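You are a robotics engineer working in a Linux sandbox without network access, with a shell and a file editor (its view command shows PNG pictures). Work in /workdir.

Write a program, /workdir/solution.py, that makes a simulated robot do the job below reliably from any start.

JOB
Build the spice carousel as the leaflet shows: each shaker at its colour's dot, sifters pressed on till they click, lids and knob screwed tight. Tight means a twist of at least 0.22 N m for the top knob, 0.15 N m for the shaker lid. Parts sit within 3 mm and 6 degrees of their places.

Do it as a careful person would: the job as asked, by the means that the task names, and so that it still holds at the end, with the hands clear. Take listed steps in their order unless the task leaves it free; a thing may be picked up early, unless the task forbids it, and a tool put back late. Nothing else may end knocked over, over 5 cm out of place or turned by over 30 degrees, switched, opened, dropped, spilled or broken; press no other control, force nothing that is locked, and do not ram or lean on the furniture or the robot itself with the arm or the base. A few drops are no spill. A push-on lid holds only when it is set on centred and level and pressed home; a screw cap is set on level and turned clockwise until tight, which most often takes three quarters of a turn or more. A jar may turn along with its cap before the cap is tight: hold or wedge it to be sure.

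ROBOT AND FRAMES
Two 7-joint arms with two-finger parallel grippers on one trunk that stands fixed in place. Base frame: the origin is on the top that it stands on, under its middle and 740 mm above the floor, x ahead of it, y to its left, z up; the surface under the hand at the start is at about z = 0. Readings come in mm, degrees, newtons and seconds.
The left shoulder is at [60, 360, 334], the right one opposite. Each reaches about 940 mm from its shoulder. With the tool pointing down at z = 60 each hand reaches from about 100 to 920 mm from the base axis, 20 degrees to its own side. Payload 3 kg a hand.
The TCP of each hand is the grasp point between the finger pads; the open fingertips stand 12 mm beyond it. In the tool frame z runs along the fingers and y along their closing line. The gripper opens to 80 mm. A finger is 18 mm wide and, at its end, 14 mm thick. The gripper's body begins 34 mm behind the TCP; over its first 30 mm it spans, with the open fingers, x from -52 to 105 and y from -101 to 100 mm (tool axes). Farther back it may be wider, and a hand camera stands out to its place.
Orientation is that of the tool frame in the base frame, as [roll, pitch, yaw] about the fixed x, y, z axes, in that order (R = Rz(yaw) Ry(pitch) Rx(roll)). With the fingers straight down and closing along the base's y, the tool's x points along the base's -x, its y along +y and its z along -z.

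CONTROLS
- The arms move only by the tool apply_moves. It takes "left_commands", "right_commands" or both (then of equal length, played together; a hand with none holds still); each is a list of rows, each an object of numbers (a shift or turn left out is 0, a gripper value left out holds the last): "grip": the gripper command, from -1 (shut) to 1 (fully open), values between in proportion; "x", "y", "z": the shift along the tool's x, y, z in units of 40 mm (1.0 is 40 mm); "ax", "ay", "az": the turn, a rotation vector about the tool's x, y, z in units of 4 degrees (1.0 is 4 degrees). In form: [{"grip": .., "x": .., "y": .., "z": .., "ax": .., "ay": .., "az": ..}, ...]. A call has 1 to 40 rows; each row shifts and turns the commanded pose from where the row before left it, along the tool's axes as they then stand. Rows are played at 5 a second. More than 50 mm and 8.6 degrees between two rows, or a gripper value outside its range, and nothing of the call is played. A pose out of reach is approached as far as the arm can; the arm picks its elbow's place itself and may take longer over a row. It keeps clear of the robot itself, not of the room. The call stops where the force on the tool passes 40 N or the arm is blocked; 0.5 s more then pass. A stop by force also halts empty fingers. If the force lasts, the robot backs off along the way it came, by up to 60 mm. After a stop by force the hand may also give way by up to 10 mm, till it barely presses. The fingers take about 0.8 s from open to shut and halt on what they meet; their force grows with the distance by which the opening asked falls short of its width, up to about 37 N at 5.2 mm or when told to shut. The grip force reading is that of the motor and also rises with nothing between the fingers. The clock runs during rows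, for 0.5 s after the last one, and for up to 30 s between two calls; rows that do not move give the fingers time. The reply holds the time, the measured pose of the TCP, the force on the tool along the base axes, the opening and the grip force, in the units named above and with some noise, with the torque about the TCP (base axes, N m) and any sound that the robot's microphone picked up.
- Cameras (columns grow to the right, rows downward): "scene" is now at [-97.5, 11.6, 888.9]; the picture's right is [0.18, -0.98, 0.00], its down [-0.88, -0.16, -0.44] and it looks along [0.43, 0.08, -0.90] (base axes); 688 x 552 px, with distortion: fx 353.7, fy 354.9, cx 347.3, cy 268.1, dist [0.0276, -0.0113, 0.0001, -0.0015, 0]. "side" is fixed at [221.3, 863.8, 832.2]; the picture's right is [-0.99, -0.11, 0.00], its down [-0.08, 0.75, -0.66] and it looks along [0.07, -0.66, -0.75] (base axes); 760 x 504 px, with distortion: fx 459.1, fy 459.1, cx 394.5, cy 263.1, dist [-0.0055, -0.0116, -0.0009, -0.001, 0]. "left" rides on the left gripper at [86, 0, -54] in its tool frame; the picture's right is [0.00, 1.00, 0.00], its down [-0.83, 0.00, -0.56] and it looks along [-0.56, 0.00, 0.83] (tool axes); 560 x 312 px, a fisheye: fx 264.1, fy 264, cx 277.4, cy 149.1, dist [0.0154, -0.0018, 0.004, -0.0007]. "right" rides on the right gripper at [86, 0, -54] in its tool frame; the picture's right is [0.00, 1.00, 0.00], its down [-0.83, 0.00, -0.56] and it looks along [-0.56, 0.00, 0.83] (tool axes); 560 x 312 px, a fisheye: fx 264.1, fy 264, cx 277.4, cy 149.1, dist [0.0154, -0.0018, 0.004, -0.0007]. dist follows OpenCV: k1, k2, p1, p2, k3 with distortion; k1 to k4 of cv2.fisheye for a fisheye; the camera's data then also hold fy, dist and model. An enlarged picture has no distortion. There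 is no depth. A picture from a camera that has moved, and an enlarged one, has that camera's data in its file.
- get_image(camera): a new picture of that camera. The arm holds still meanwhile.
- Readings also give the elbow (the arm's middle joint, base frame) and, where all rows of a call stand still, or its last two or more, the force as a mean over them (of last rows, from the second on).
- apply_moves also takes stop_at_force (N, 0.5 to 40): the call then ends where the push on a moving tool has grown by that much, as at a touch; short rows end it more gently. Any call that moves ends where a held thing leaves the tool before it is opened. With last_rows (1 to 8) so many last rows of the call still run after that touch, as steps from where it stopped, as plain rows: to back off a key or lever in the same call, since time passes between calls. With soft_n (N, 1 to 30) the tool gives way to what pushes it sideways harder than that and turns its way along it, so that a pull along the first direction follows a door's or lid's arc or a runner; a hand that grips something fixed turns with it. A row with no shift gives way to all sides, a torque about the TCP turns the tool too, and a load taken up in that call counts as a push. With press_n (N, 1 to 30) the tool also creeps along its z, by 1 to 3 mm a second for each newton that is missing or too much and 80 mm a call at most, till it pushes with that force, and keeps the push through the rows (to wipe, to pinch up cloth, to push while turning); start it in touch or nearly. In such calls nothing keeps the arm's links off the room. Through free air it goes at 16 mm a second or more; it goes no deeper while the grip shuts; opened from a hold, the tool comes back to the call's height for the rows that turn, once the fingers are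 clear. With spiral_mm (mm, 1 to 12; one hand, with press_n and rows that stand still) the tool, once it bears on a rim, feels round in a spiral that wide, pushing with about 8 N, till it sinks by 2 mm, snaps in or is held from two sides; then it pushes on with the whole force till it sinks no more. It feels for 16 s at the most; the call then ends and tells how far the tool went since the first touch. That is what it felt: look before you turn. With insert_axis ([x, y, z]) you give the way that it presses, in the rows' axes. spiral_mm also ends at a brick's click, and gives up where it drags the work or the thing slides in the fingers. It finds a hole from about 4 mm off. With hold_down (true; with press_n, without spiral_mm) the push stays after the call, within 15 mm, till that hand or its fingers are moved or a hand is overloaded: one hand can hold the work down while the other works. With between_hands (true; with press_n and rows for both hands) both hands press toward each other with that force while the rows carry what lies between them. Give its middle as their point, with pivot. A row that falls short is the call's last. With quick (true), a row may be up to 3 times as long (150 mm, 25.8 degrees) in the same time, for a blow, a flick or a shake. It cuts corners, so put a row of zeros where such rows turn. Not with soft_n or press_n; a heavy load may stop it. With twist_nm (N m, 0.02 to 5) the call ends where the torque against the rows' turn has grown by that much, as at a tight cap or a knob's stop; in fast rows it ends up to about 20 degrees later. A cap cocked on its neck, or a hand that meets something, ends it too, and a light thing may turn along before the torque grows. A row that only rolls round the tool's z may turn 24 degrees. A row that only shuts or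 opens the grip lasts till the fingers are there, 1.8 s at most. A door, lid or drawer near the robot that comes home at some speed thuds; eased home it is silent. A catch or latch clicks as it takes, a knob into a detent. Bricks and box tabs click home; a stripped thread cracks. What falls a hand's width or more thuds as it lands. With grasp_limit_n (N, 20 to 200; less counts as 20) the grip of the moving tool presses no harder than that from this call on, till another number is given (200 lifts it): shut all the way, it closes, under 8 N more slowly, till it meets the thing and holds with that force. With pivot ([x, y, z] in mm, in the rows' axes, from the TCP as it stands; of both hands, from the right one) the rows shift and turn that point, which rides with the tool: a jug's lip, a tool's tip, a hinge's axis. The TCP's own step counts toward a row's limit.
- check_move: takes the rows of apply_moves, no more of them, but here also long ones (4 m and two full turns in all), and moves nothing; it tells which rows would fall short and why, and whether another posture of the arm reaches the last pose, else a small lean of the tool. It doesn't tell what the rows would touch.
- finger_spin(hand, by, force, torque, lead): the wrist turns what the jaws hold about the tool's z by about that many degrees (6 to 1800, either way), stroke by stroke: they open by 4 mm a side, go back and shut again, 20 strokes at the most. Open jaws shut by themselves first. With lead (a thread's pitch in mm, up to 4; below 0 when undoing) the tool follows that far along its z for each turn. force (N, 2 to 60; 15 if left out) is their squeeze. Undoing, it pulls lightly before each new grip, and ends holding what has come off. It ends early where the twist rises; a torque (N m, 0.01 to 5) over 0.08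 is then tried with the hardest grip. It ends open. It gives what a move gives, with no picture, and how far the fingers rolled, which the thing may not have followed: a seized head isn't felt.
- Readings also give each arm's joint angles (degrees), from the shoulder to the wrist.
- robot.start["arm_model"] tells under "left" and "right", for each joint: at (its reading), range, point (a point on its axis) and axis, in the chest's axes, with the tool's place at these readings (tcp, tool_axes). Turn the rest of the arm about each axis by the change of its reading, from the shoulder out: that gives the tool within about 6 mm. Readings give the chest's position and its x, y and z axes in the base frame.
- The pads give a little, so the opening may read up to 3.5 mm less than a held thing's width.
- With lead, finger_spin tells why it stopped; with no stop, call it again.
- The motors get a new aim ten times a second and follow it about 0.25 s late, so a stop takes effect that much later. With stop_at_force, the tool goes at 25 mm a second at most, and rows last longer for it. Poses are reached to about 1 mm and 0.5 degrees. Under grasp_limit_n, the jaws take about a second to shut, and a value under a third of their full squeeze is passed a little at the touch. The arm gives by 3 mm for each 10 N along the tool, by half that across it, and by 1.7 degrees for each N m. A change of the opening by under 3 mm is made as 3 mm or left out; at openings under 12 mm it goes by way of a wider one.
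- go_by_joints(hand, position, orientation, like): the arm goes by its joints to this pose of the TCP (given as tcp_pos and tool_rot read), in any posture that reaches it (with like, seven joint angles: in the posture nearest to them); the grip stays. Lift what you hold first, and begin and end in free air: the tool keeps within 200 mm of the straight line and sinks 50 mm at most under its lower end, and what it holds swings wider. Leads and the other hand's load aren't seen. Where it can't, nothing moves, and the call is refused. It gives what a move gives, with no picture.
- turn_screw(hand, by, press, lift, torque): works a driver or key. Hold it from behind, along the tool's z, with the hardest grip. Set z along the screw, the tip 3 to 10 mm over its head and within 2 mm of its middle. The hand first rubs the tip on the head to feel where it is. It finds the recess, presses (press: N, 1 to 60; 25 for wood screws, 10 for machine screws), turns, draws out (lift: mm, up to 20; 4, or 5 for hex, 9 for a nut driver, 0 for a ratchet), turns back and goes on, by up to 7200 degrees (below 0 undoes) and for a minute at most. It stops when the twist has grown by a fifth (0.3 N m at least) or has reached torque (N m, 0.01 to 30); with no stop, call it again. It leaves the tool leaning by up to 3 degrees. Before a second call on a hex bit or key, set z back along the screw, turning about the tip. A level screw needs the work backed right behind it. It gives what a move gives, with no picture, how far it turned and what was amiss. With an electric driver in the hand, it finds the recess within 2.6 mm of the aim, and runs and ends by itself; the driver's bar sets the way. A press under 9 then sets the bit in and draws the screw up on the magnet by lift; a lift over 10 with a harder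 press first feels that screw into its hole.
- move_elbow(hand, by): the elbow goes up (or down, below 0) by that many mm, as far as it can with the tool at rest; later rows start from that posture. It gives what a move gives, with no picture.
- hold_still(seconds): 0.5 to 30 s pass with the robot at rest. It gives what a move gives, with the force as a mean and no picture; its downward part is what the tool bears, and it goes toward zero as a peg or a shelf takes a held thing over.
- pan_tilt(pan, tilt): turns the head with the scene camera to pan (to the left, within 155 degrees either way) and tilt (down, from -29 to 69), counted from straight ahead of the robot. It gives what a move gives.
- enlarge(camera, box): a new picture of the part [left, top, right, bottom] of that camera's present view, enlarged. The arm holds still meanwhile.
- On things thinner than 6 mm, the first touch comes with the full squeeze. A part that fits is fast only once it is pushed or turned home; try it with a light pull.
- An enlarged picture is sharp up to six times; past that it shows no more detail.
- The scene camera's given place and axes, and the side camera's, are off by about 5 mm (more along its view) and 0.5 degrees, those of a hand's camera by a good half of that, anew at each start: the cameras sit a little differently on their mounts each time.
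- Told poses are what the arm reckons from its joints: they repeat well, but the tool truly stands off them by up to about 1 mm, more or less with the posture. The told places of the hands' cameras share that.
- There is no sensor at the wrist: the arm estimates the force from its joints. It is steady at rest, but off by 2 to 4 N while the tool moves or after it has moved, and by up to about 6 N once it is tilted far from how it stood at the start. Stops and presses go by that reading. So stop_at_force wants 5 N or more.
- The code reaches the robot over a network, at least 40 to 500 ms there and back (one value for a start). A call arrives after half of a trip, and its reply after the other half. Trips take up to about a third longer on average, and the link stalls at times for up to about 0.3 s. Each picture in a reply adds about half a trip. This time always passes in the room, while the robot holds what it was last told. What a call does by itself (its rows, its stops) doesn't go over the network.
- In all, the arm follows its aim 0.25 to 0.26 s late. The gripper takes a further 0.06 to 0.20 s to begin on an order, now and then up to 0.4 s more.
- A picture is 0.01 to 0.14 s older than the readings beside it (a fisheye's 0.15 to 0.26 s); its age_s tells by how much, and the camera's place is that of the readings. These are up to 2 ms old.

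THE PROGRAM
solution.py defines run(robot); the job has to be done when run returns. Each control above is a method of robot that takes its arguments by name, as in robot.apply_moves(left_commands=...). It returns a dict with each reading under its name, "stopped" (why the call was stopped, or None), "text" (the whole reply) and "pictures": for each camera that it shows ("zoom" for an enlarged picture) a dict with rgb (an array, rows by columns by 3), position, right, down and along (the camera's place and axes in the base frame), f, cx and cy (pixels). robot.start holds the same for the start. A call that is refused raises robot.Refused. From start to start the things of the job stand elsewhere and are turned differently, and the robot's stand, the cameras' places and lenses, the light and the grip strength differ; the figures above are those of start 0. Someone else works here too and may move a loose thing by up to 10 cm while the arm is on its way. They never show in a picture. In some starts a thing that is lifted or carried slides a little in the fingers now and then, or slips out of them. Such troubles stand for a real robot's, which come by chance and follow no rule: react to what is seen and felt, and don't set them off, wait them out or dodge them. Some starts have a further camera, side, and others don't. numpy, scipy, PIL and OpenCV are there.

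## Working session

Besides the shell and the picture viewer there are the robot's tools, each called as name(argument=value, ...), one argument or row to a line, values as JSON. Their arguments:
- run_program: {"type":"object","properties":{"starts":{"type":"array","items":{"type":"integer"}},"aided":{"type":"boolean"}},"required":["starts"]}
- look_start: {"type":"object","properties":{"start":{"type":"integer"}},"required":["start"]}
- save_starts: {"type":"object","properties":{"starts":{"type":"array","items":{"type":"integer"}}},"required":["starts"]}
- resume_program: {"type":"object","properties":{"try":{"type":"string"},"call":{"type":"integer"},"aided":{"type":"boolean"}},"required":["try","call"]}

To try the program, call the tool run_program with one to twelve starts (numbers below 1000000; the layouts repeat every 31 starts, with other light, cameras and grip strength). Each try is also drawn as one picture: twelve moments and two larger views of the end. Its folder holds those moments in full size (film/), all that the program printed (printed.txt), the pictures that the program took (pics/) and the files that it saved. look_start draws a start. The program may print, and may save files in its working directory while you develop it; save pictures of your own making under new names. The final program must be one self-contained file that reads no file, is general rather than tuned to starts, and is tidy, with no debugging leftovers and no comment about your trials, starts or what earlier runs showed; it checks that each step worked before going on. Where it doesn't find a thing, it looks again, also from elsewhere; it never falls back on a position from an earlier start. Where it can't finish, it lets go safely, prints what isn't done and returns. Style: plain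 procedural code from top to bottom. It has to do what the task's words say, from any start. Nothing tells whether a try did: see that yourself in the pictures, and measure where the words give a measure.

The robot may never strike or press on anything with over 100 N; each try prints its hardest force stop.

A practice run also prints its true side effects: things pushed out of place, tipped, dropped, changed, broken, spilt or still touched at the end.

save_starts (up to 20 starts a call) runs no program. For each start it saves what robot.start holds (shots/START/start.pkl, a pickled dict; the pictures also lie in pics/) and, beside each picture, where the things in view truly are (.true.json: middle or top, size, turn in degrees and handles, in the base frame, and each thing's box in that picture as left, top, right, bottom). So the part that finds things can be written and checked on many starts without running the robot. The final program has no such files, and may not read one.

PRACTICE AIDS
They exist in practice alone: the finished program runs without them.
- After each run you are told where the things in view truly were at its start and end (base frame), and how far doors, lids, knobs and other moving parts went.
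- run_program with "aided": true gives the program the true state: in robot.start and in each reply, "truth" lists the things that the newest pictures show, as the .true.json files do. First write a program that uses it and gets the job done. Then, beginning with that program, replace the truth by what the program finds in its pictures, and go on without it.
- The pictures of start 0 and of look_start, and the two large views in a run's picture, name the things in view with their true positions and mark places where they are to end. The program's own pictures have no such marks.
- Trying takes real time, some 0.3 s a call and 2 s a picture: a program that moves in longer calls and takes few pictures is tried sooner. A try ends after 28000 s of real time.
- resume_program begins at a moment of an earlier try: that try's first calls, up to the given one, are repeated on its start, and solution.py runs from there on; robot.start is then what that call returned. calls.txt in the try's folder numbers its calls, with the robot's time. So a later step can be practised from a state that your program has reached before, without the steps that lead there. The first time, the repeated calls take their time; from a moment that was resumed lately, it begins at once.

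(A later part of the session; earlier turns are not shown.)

View /workdir/runs/016_start6/film.png

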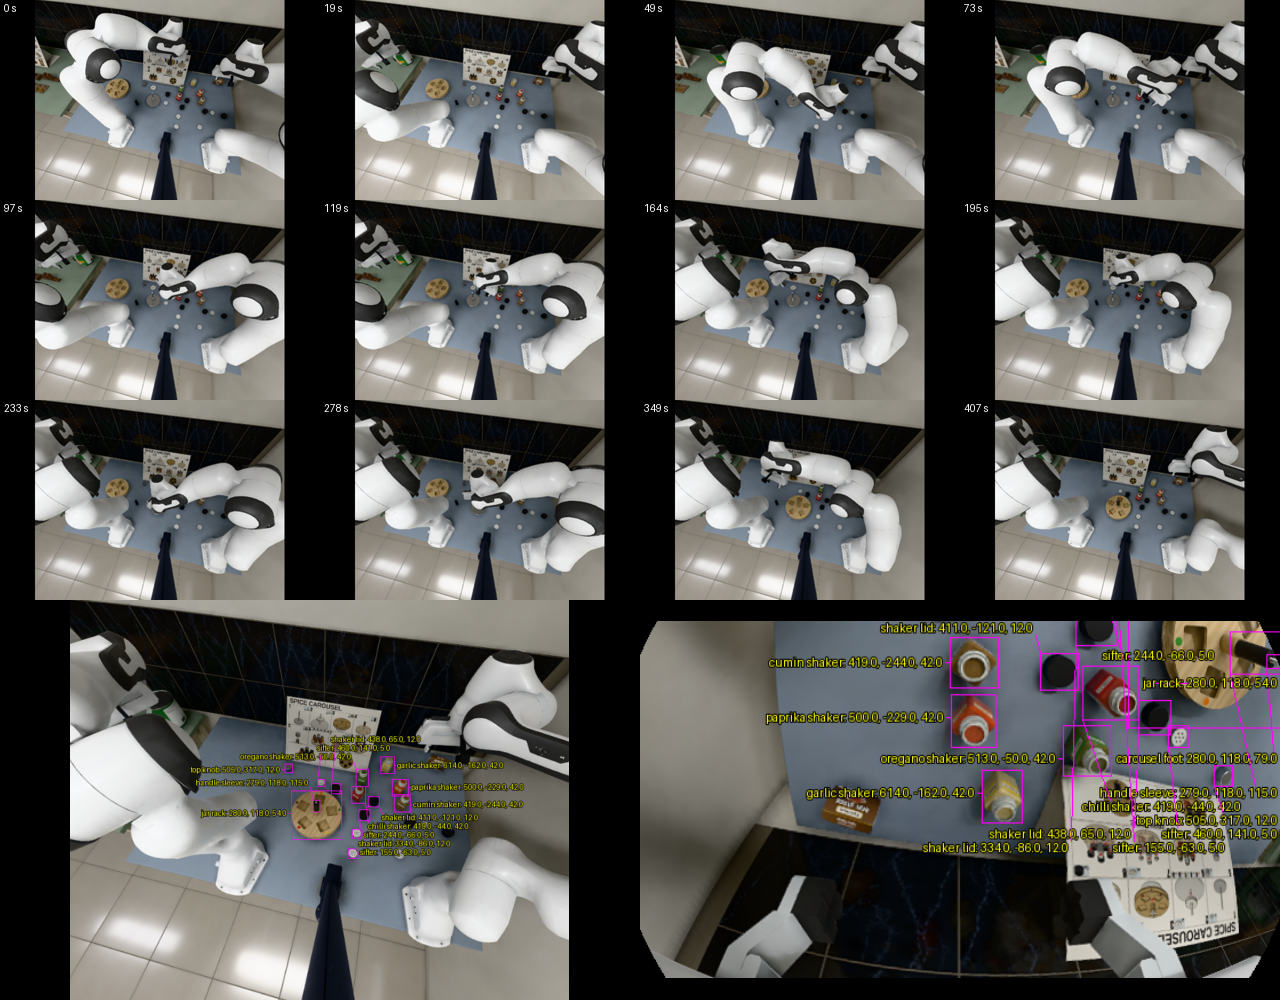

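```bash
cd /workdir && wc -l src/*.py && cat src/p0_head.py src/p1_geom.py
```

```text
   94 src/p0_head.py
  137 src/p1_geom.py
  176 src/p2_vision.py
  167 src/p3_robot.py
  224 src/p4_find.py
  252 src/p5_plan.py
  195 src/p6_look.py
  228 src/p7_work.py
  167 src/p8_job.py
 1640 total
"""Builds the spice carousel: foot, glide ring, rack, sleeve, knob, shakers, sifters, lids.

Lengths are mm and angles degrees. A pose is a 4 x 4 matrix in the base frame; a part's own
frame lies in the middle of its underside.
"""
import functools
import itertools

import cv2
import numpy as np
from scipy import ndimage
from scipy.optimize import least_squares, linear_sum_assignment
from scipy.spatial.transform import Rotation

HANDS = ('left', 'right')

# Each part as upright prisms: (half the straight side, corner radius, bottom, top).
BODY = {
    'foot': [(0, 64, 0, 14.3), (0, 5, 14.3, 143), (0, 4, 143, 156)],
    'ring': [(0, 26, 0, 9)],
    'rack': [(0, 107.8, 0, 30), (0, 15, 30, 62)],
    'sleeve': [(0, 13, 0, 60)],
    'knob': [(0, 17, 0, 24)],
    'shaker': [(15.5, 6.5, 0, 58), (0, 18, 58, 75.5), (0, 15, 75.5, 83)],
    'sifter': [(0, 18, 0, 10)],
    'lid': [(0, 21.8, 0, 24.8)],
}
# Round edges that show in pictures: (radius, height).
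RIMS = {
    'foot': [(63.6, 12.9), (61.8, 14.3), (64, 1)],
    'ring': [(26, 8.1), (25.1, 9), (5.3, 8.1), (6.1, 9), (26, 0.7)],
    'rack': [(107.8, 30), (14.9, 61.3), (14.1, 62.1), (5.5, 61.3), (6.3, 62.1)],
    'sleeve': [(13, 59.2), (12.1, 60), (5.5, 59.2), (6.3, 60), (13, 0.7)],
    'knob': [(17, 22.8), (15.7, 24.1), (17, 0.8)],
    'shaker': [(14.9, 82.3), (14.2, 83.1), (12.5, 83.1), (18, 74.7), (16.8, 75.8), (18, 63.2)],
    'sifter': [(18, 8.7), (16.8, 10), (18, 0.5), (2, 10)],
    'lid': [(21.6, 23.9), (20.5, 24.8), (21.8, 0.5)],
}
# Colours on circles round a part's axis: (radius, height, brightness, warmth) against the table's.
# Large parts come first, as a piece of one may look like a small one.
LOOKS = {
    'rack': [(40, 30, (0.6, 2.6), (0.45, 1.3))],
    'foot': [(45, 14.3, (0.6, 2.0), (0.1, 0.45))],
    'shaker': [(6, 76, (0.2, 2.4), (0.45, 4)), (16, 75, (0.6, 3.5), (0.05, 1.2))],
    'ring': [(18, 9, (1.25, 3.5), (0.1, 0.45))],
    'lid': [(14, 24.8, (0, 0.5), (-4, 4))],
    'sleeve': [(9.5, 60, (0, 0.5), (-4, 4))],
    'sifter': [(14.5, 10, (1.25, 3.5), (0.1, 0.45)), (0.3, 10, (0, 1.1), (-4, 4))],
    'knob': [(10, 24, (0.45, 2.6), (0, 0.5)), (0.3, 24, (0.45, 3), (-0.1, 0.5))],
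}
RADIUS = {kind: 1.414 * prisms[0][0] + prisms[0][1] for kind, prisms in BODY.items()}
HEIGHT = {kind: prisms[-1][3] for kind, prisms in BODY.items()}
SYMMETRY = dict.fromkeys(BODY, 0) | {'shaker': 90, 'rack': 72}
# Tints and brightness of the spices and of their dots, against the table's colour.
SPICES = {'paprika': (0.75, 0.7, -0.1), 'oregano': (-0.13, 0.7, -0.16), 'garlic': (0.2, 0.45, 0.1),
          'chilli': (1.0, 0.2, -0.22), 'cumin': (0.3, 0.55, -0.18)}
DOTS = {'paprika': (0.75, 1.7, 0.0), 'oregano': (-0.9, 0.9, -0.2), 'garlic': (0.3, 2.0, 0.1),
        'chilli': (1.6, 0.3, -0.2), 'cumin': (0.55, 1.1, -0.3)}
COUNT = dict.fromkeys(BODY, 1) | {'shaker': 5, 'sifter': 5, 'lid': 5}

# Where the fingers take each part: (height, width).
GRIP = {'foot': (128, 10), 'ring': (13.5, 51), 'rack': (58, 29.5), 'sleeve': (54, 25), 'knob': (16, 33.5),
        'shaker': (76, 35.5), 'sifter': (14.5, 35.5), 'lid': (22, 43)}
# How each part is fitted: the height of its seat on the part that bears it, how far above the
# seat it first meets something, how far above it comes to rest, and the leans that suit the hand.
ANY_LEAN = (0, -12, 12, -25, 25, -40)
FIT = {
    'ring': dict(seat=14.3, meets=142, rests=0, leans=ANY_LEAN),
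    'rack': dict(seat=23.3, meets=133, rests=0, leans=ANY_LEAN),
    'sleeve': dict(seat=62, meets=71, rests=0, leans=ANY_LEAN),
    'knob': dict(seat=60, meets=11.5, rests=8, leans=(0, 12), pitch=1.25, torque=0.45, stroke=240),
    'shaker': dict(seat=6, meets=24, rests=0, leans=(12, 20, 28)),
    'sifter': dict(seat=75.5, meets=7.5, rests=6, leans=(12, 20, 28)),
    'lid': dict(seat=-10.2, meets=20.2, rests=3.6, leans=(12, 20, 28), pitch=2.5, torque=0.36, stroke=100),
}
POCKET_RADIUS, DOT_RADIUS = 66.1, 98.4
LEAFLET_SLOPE = 61
LOWEST_OVER_ROD = 125.5                      # of the TCP, with the palm clear of the rod's tip
TABLE_X, TABLE_Y = (-40, 820), (-700, 900)   # where parts are looked for
PARK = {'left': ((290, 700, 400), 240), 'right': ((430, -330, 400), 180)}

# The hand camera's nominal place in the tool frame.
CAMERA_PLACE, CAMERA_TURN = (86.4, 0, -54.35), (-34.25, 0, 90.08)

bot = {}      # the robot, its newest readings and what is known of the table
hands = {}    # for each hand: its arm, camera, commanded pose and what it holds
things = []   # the parts that have been found
room = []     # fixed obstacles


class Setback(Exception):
    """A step has not worked and has to be tried anew."""


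# ---------------------------------------------------------------- geometry

def shift(x=0.0, y=0.0, z=0.0):
    pose = np.eye(4)
    pose[:3, 3] = x, y, z
    return pose


def turn(x=0.0, y=0.0, z=0.0):
    """The pose that turns by this rotation vector."""
    pose = np.eye(4)
    pose[:3, :3] = cv2.Rodrigues(np.radians([x, y, z], dtype=float))[0]
    return pose


def pose_of(position, angles):
    pose = shift(*position)
    pose[:3, :3] = Rotation.from_euler('xyz', angles, degrees=True).as_matrix()
    return pose


def inverse(pose):
    back = np.eye(4)
    back[:3, :3] = pose[:3, :3].T
    back[:3, 3] = -pose[:3, 3] @ pose[:3, :3]
    return back


def carry(pose, points):
    """Points of the pose's own frame, in the frame that the pose is given in."""
    return np.asarray(points, float) @ pose[:3, :3].T + pose[:3, 3]


def rotation_vector(pose):
    return Rotation.from_matrix(pose[:3, :3]).as_rotvec(degrees=True)


def length(vectors):
    return np.sqrt(np.sum(np.square(vectors), axis=-1))


def unit(vectors):
    return vectors / (length(vectors)[..., None] + 1e-12)


def wrap(angle, period=360):
    return (angle + period / 2) % period - period / 2


def bearing(vector):
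    return np.degrees(np.arctan2(vector[1], vector[0]))


def towards(angle):
    """Level unit vectors with these bearings."""
    angle = np.radians(angle)
    return np.stack([np.cos(angle), np.sin(angle), 0 * angle], -1)


def tilt_of(pose):
    return np.degrees(np.arccos(np.clip(pose[2, 2], -1, 1)))


def upright(pose):
    return shift(*pose[:3, 3]) @ turn(z=bearing(pose[:3, 0]))


def spun(pose, centre, angle):
    """The pose, turned about the vertical through a point."""
    return shift(*centre[:2]) @ turn(z=angle) @ shift(-centre[0], -centre[1]) @ pose


def hand_pose(position, heading, lean=0.0):
    """Fingers down, the camera's side towards the heading and, with lean, lowered."""
    return shift(*position) @ turn(z=heading) @ turn(x=180) @ turn(y=-lean)


def heading_of(pose):
    return bearing(pose[:3, 1]) + 90


def lean_of(pose):
    return np.degrees(np.arctan2(-pose[2, 0], -pose[2, 2]))


def solid(pose, low, high, radius=0.0):
    """A box between two corners, its upright edges rounded outwards by the radius."""
    low, high = np.array(low, float), np.array(high, float)
    return inverse(pose @ shift(*(low + high) / 2)), np.abs(high - low) / 2, radius


def part_solids(kind, pose):
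    return [solid(pose, (-half, -half, bottom), (half, half, top), radius)
            for half, radius, bottom, top in BODY[kind]]


def distance(points, solids):
    """Each point's distance from the nearest solid, negative inside it."""
    nearest = np.full(np.shape(points)[:-1], 1e3)
    for into, half, radius in solids:
        out = np.abs(carry(into, points)) - half
        x, y, z = out[..., 0], out[..., 1], out[..., 2]
        side = np.hypot(np.maximum(x, 0), np.maximum(y, 0)) + np.minimum(np.maximum(x, y), 0) - radius
        away = np.hypot(np.maximum(side, 0), np.maximum(z, 0)) + np.minimum(np.maximum(side, z), 0)
        nearest = np.minimum(nearest, away)
    return nearest


def hand_boxes(gap):
    """The fingers, palm, cable box, camera and wrist as pairs of corners in the tool frame."""
    boxes = [((-23, -101, -46), (23, 101, -34)), ((-30, -101, -105), (30, 101, -46)),
             ((-52, -17, -82), (-30, 17, -45)), ((74, -17, -82), (104, 17, -52)),
             ((88, -17, -52), (96, 17, -50)), ((30, -10, -98), (82, 10, -68)),
             ((-46, -92, -200), (46, 46, -105))]
    for side in (-1, 1):
        for thick, back, front in ((14, 0, 12), (19, -12, 0), (26, -34, -12)):
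            boxes.append(((-9.5, side * gap / 2, back), (9.5, side * (gap / 2 + thick), front)))
    return boxes


def hand_solids(pose, gap):
    return [solid(pose, low, high) for low, high in hand_boxes(gap)]


def outline(half, radius, count):
    """Points and tangents round a square with rounded corners, or round a circle."""
    normal = towards((np.arange(count) + 0.5) * 360 / count)
    points, tangents = radius * normal + half * np.sign(normal), np.cross([0, 0, 1], normal)
    if half:
        sides = towards(np.arange(4) * 90.0).repeat(count, 0)
        along = np.cross([0, 0, 1], sides)
        steps = np.tile(np.linspace(-half, half, count), 4)[:, None]
        points = np.vstack([points, (half + radius) * sides + steps * along])
        tangents = np.vstack([tangents, along])
    return points, tangents
```

```bash
cd /workdir && cat src/p2_vision.py src/p3_robot.py
```

```text
# ---------------------------------------------------------------- measuring in pictures

def project(picture, points):
    seen = carry(inverse(picture['camera']), points)
    return seen[..., :2] / np.maximum(seen[..., 2:], 1.0) * picture['f'] + picture['centre']


def sample(image, pixels):
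    """The image's values at these pixels; zero outside."""
    flat = pixels.reshape(-1, 2).astype(np.float32)
    count = len(flat)
    flat = np.resize(flat, (count // 1000 + 1, 1000, 2))
    values = cv2.remap(image, flat, None, cv2.INTER_LINEAR)
    return values.reshape(flat.shape[0] * 1000, -1)[:count].reshape(pixels.shape[:-1] + image.shape[2:])


def inside(picture, pixels, border=3):
    size = np.array(picture['rgb'].shape[1::-1])
    return np.all((pixels > border) & (pixels < size - 1 - border), axis=-1)


def edge_field(rgb):
    """Edge strength with its direction as a doubled angle, so that either contrast counts alike."""
    smooth = cv2.GaussianBlur(np.sqrt(rgb.astype(np.float32) + 4), (0, 0), 1.0)
    across, down = cv2.Sobel(smooth, -1, 1, 0) / 8, cv2.Sobel(smooth, -1, 0, 1) / 8
    field = np.dstack([(across ** 2 - down ** 2).sum(2), (2 * across * down).sum(2)])
    return field / (np.sqrt(length(field))[..., None] + 1e-6)


def levelled(field):
    """The field with strong and faint edges brought near to each other."""
    return field / (length(field)[..., None] + 0.15)


def doubled(normals):
    return np.stack([normals[..., 0] ** 2 - normals[..., 1] ** 2, 2 * normals[..., 0] * normals[..., 1]], -1)


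def visible(picture, points, solids):
    """Which points lie in the picture with nothing between them and the camera."""
    way = picture['camera'][:3, 3] - points
    reach = np.minimum(1.2 * 1.19 ** np.arange(29), length(way)[:, None] - 30)
    along = points[:, None] + unit(way)[:, None] * reach[..., None]
    return inside(picture, project(picture, points)) & (distance(along, solids).min(1) > -0.45)


def part_edges(kind, eye):
    """Points and tangents of a part's edges as seen from the eye, all in its own frame."""
    pieces = []
    for radius, height in RIMS[kind]:
        points, tangents = outline(0, radius, int(np.clip(4 * radius, 12, 120)))
        pieces.append((points + [0, 0, height], tangents))
    for half, radius, bottom, top in BODY[kind]:
        if top - bottom > 11 and kind != 'rack':
            for side in (-1, 1):
                corner = half * np.sign(towards(bearing(eye) + side * 90))
                way = eye[:2] - corner[:2]
                graze = bearing(way) + side * np.degrees(np.arccos(radius / max(length(way), radius)))
                heights = np.linspace(bottom + 2, top - 2, int(min(top - bottom, 60) / 1.5))[:, None]
                if length(way) > 1.5 * radius:
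                    pieces.append((corner + radius * towards(graze) + heights * [0, 0, 1], 0 * heights + [0, 0, 1]))
    if kind == 'shaker':
        for height in (1.0, 58):
            points, tangents = outline(15.5, 6.5, 16)
            pieces.append((points + [0, 0, height], tangents))
        for height in (38, 48.7):
            points, tangents = outline(14, 8, 16)
            pieces.append((points[16:] + [0, 0, height], tangents[16:]))
    if kind == 'rack':
        for pocket in range(5):
            for (points, tangents), radius in ((outline(18.2, 5, 14), POCKET_RADIUS), (outline(0, 6.3, 12), DOT_RADIUS)):
                place = turn(z=72 * pocket) @ shift(radius, 0, 30)
                pieces.append((carry(place, points), tangents @ place[:3, :3].T))
    return np.vstack([piece[0] for piece in pieces]), np.vstack([piece[1] for piece in pieces])


def edges_in_view(picture, kind, pose, others=()):
    points, tangents = part_edges(kind, carry(inverse(pose), picture['camera'][:3, 3]))
    shown = visible(picture, carry(pose, points), part_solids(kind, pose) + picture['hand'] + list(others))
    return points[shown], tangents[shown]


def image_edges(picture, pose, points, tangents):
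    """Pixels and image normals of edge points."""
    pixels = project(picture, carry(pose, points))
    along = unit(project(picture, carry(pose, points + 0.05 * tangents)) - pixels)
    return pixels, along[:, ::-1] * [1, -1]


def agreement(picture, pose, edges):
    """From 0 to 1: how much of the edges shows where the pose has it."""
    if len(edges[0]) < 12:
        return 0.0
    pixels, normals = image_edges(picture, pose, *edges)
    field = sample(levelled(picture['field']), pixels)
    return float(np.mean(np.sum(field * doubled(normals), -1)))


def coarse_match(picture, edges, poses, axes, reach):
    """The best of the poses, each slid up to reach along the two axes, and its worth."""
    centre = carry(poses[0], edges[0].mean(0))
    scale = picture['f'] / length(centre - picture['camera'][:3, 3])
    step = max(reach / 14, 1.5 / scale)
    blurred = cv2.GaussianBlur(levelled(picture['field']), (0, 0), 0.5 * step * scale)
    steps = np.arange(-np.ceil(reach / step), np.ceil(reach / step) + 1) * step
    slides = np.array([pair for pair in itertools.product(steps, steps) if length(pair) <= reach + step]) @ axes
    points, tangents = (values[::len(values) // 250 + 1] for values in edges)
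    best = (-1, poses[0])
    for pose in poses:
        normals = image_edges(picture, pose, points, tangents)[1]
        pixels = project(picture, carry(pose, points) + slides[:, None])
        worth = np.sum(sample(blurred, pixels) * doubled(normals), -1).mean(1)
        if worth.max() > best[0]:
            best = (worth.max(), shift(*slides[worth.argmax()]) @ pose)
    return best[1], step


def nudged(pose, middle, change):
    """The pose shifted by the first three values and turned about the middle by the last three."""
    return shift(*(middle + change[:3])) @ turn(*change[3:]) @ shift(*-middle) @ pose


def refine(views, pose, freedom, start=1.0):
    """Draws the pose onto the edges of (picture, edges) pairs.

    Each row of freedom is a shift and turn by which the pose may plausibly be wrong;
    start is how far from their places the edges are first looked for.
    """
    middle = carry(pose, np.vstack([edges[0] for _, edges in views]).mean(0))
    freedom = np.array(freedom, float)
    amount = np.zeros(len(freedom))
    taps = np.linspace(-2.5, 2.5, 21)
    for width in np.r_[np.geomspace(start, 0.12, 9), 0.12, 0.12, 0.12]:
        normal_matrix, pull = np.eye(len(amount)), -amount
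        for picture, edges in views:
            now = nudged(pose, middle, amount @ freedom)
            pixels, normals = image_edges(picture, now, *edges)
            slopes = np.stack([np.sum((project(picture, carry(nudged(now, middle, 0.01 * row), edges[0])) - pixels)
                                      * normals, -1) / 0.01 for row in freedom], 1)
            spread = max(1.3, width * picture['f'] / length(middle - picture['camera'][:3, 3]))
            field = sample(picture['field'], pixels[:, None] + spread * taps[:, None] * normals[:, None])
            strength = np.maximum(2 * np.sum(field * doubled(normals)[:, None], -1) - length(field), 0)
            weights = strength ** 2 * np.exp(-taps ** 2 / 2)
            offsets = spread * (weights @ taps) / (weights.sum(1) + 1e-9)
            trust = weights.max(1) / (weights.max(1) + 0.12 ** 2) / (2 * spread) ** 2
            normal_matrix = normal_matrix + slopes.T @ (trust[:, None] * slopes)
            pull = pull + slopes.T @ (trust * offsets) * 1.4
        amount = amount + np.linalg.solve(normal_matrix, pull)
    return nudged(pose, middle, amount @ freedom)


def standing_freedom(kind, height=1.0):
    """The ways in which an upright part may be off."""
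    rows = [[10, 0, 0, 0, 0, 0], [0, 10, 0, 0, 0, 0], [0, 0, height, 0, 0, 0]]
    return rows + [[0, 0, 0, 0, 0, 10]] if kind in ('shaker', 'rack') else rows


def match_standing(picture, kind, guess, reach, swing=0, others=()):
    """An upright part's pose within reach and swing of the guess, and how well it agrees."""
    pose, edges = guess, edges_in_view(picture, kind, guess, others)
    for _ in range(3):
        if len(edges[0]) < 12:
            return guess, 0.0
        turns = np.linspace(-swing, swing, 2 * int(swing / max(reach / 8, 1.5) + 0.99) + 1)
        poses = [pose @ turn(z=angle) for angle in turns]
        pose, step = coarse_match(picture, edges, poses, np.eye(3)[:2], reach)
        edges = edges_in_view(picture, kind, pose, others)
        if reach < 6:
            break
        reach, swing = 2 * step, min(swing, 6)
    if len(edges[0]) < 12:
        return guess, 0.0
    pose = refine([(picture, edges)], pose, standing_freedom(kind), max(step, 0.5))
    return pose, agreement(picture, pose, edges)


# ---------------------------------------------------------------- talking to the robot

def call(control, **arguments):
    reply = getattr(bot['robot'], control)(**arguments)
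    bot.update(reply)
    bot['heard'] += ''.join(line for line in reply['text'].splitlines() if line.startswith('heard'))
    return reply


def tool(hand):
    return pose_of(bot[hand + '_tcp_pos'], bot[hand + '_tool_rot'])


def gap_of(hand):
    return bot[hand + '_finger_gap']


def joints_of(hand):
    return np.array(bot[hand + '_joint angles'])


def set_up(robot):
    for store in (bot, hands, things, room):
        store.clear()
    bot.update(robot.start, robot=robot, heard='', head_error=np.eye(4), site=None)
    chest = np.array(bot['chest position'], float)
    for hand in HANDS:
        model = bot['arm_model'][hand]
        flange = shift(*(chest + model['tcp']))
        flange[:3, :3] = Rotation.from_matrix(np.transpose(model['tool_axes'])).as_matrix()
        hands[hand] = dict(at=np.array(model['at']), limits=np.array(model['range']), flange=flange,
                           points=chest + model['point'], axes=unit(np.array(model['axis'])),
                           shoulder=chest + model['point'][0], lens=robot.start['pictures'][hand],
                           mount=np.zeros(6), aim=tool(hand), load=None)
        hands[hand]['parked'] = arm_solids(hand, posture(hand, hand_pose(*PARK[hand]))[0])


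def forward(hand, joints):
    """The tool's pose at these joint angles, and a point and the axis of each joint."""
    arm = hands[hand]
    turns = Rotation.from_rotvec(arm['axes'] * (joints - arm['at'])[:, None], degrees=True).as_matrix()
    pose, points, axes = np.eye(4), np.zeros((7, 3)), np.zeros((7, 3))
    for index in range(7):
        points[index] = carry(pose, arm['points'][index])
        axes[index] = pose[:3, :3] @ arm['axes'][index]
        pose[:3, :3] = pose[:3, :3] @ turns[index]
        pose[:3, 3] = points[index] - pose[:3, :3] @ arm['points'][index]
    return pose @ arm['flange'], points, axes


def posture(hand, pose, near=None):
    """Joint angles for a pose with the elbow up, and the degrees left to the nearest joint limit."""
    arm = hands[hand]
    if near is None:
        swing = bearing(pose[:3, 3] - arm['shoulder'])
        roll = np.sign(arm['axes'][6, 2]) * wrap(heading_of(pose) - swing - 180)
        near = [np.sign(arm['axes'][0, 2]) * swing, 10, 0, 120, 0, 50, roll]
    joints, free = np.array(near, float), [0, 1, 3, 4, 5, 6]
    for _ in range(30):
        now, points, axes = forward(hand, joints)
        error = np.r_[pose[:3, 3] - now[:3, 3], 300 * cv2.Rodrigues(pose[:3, :3] @ now[:3, :3].T)[0].ravel()]
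        if length(error) < 0.5:
            middle = arm['limits'][6].mean()
            joints[6] = middle + wrap(joints[6] - middle)
            spare = np.minimum(joints - arm['limits'][:, 0], arm['limits'][:, 1] - joints)
            return joints, min(spare.min(), (joints[3] - 40) / 2)
        slopes = np.r_[np.cross(axes, now[:3, 3] - points).T, 300 * axes.T][:, free]
        step = np.degrees(np.linalg.solve(slopes.T @ slopes + 100 * np.eye(6), slopes.T @ error))
        joints[free] += step * min(1, 25 / np.abs(step).max())
    return joints, -90.0


def arm_solids(hand, joints):
    pose, points, axes = forward(hand, joints)
    links = [(points[1] - 80 * axes[1], points[1] + 80 * axes[1], 70), (points[1], points[2], 70),
             (points[3] - 60 * axes[3], points[3] + 60 * axes[3], 70), (points[3], points[4], 70),
             (points[4], carry(pose, [0, 0, -200]), 70), (carry(pose, [0, 0, -150]), carry(pose, [0, 0, -40]), 110)]
    solids = []
    for start, end, radius in links:
        way = end - start
        along = shift(*start) @ turn(z=bearing(way)) @ turn(y=bearing([way[2], length(way[:2])]))
        solids.append(solid(along, (0, 0, -55), (0, 0, length(way) + 55), radius))
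    return solids


def blend(start, goal, share):
    pose = start @ turn(*share * rotation_vector(inverse(start) @ goal))
    pose[:3, 3] += share * (goal[:3, 3] - start[:3, 3])
    return pose


def rows_through(start, poses, stride):
    rows = []
    for goal in poses:
        step = inverse(start) @ goal
        count = int(max(length(step[:3, 3]) / stride, length(rotation_vector(step)) / 8.3)) + 1
        stations = [blend(start, goal, index / count) for index in range(count + 1)]
        for before, after in zip(stations, stations[1:]):
            step = inverse(before) @ after
            values = np.r_[step[:3, 3] / 40, rotation_vector(step) / 4]
            rows.append(dict(zip(('x', 'y', 'z', 'ax', 'ay', 'az'), values.tolist())))
        start = goal
    return rows


def move(hand, poses, gap=None, stride=48, rest=0, **options):
    """Leads the tool through the poses and rests for some rows; tells why it stopped, or None."""
    state = hands[hand]
    rows = rows_through(state['aim'], poses, stride) + [{'z': 0.0} for _ in range(rest)]
    if gap is not None:
        rows = rows or [{}]
        rows[0]['grip'] = float(np.clip(gap / 40 - 1, -1, 1))
    for first in range(0, len(rows), 40):
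        if call('apply_moves', **{hand + '_commands': rows[first:first + 40]}, **options)['stopped']:
            break
    meant, now = poses[-1] if poses else state['aim'], tool(hand)
    off = inverse(meant) @ now
    settled = length(off[:3, 3]) < 0.9 and length(rotation_vector(off)) < 0.3 and not bot['stopped']
    state['aim'] = blend(meant, now, 0.35) if settled else now
    return bot['stopped']


def picture_from(shot, camera, solids):
    return dict(rgb=shot['rgb'], camera=camera, f=shot['f'], centre=np.array([shot['cx'], shot['cy']]),
                field=edge_field(shot['rgb']), hand=solids)


def told_camera(shot):
    camera = shift(*shot['position'])
    camera[:3, :3] = Rotation.from_matrix(np.c_[shot['right'], shot['down'], shot['along']]).as_matrix()
    return camera


def mounted_camera(pose, told, mount):
    """A hand camera's true pose, from the tool's pose, the told axes and the mount's error."""
    axes = inverse(pose) @ told
    axes[:3, 3] = 0
    return pose @ shift(*(CAMERA_PLACE + mount[:3])) @ turn(*mount[3:]) @ axes


def snap(hand, point, radius):
    """An enlarged picture from a hand's camera of what lies within the radius of a point."""
    pose, lens = tool(hand), hands[hand]['lens']
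    seen = carry(inverse(pose @ pose_of(CAMERA_PLACE, CAMERA_TURN)), point)
    size = np.array(lens['rgb'].shape[1::-1])
    middle = [lens['cx'], lens['cy']] + lens['f'] * np.arctan2(length(seen[:2]), seen[2]) * unit(seen[:2])
    half = np.clip(lens['f'] * np.arcsin(min(radius / length(seen), 0.95)), 46, size[0] / 2)
    low = np.clip(middle - half, 0, np.maximum(size - 2 * half, 0))
    box = np.r_[low, np.minimum(low + 2 * half, size)].astype(int).tolist()
    shot = call('enlarge', camera=hand, box=box)['pictures']['zoom']
    told = told_camera(shot)
    picture = picture_from(shot, mounted_camera(pose, told, hands[hand]['mount']), hand_solids(pose, gap_of(hand)))
    return dict(picture, tool=pose, told=told)


def scene_snap(point, radius):
    """An enlarged picture from the head of what lies within the radius of a point."""
    lens = bot['robot'].start['pictures']['scene']
    seen = carry(inverse(told_camera(lens)), point)
    size = np.array(lens['rgb'].shape[1::-1])
    middle = [lens['cx'], lens['cy']] + lens['f'] * seen[:2] / seen[2]
    half = np.minimum(lens['f'] * radius / seen[2] * size / size[1], size / 2)
    low = np.clip(middle - half, 0, size - 2 * half)
    shot = call('enlarge', camera='scene', box=np.r_[low, low + 2 * half].astype(int).tolist())['pictures']['zoom']
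    return picture_from(shot, bot['head_error'] @ told_camera(shot), [])
```

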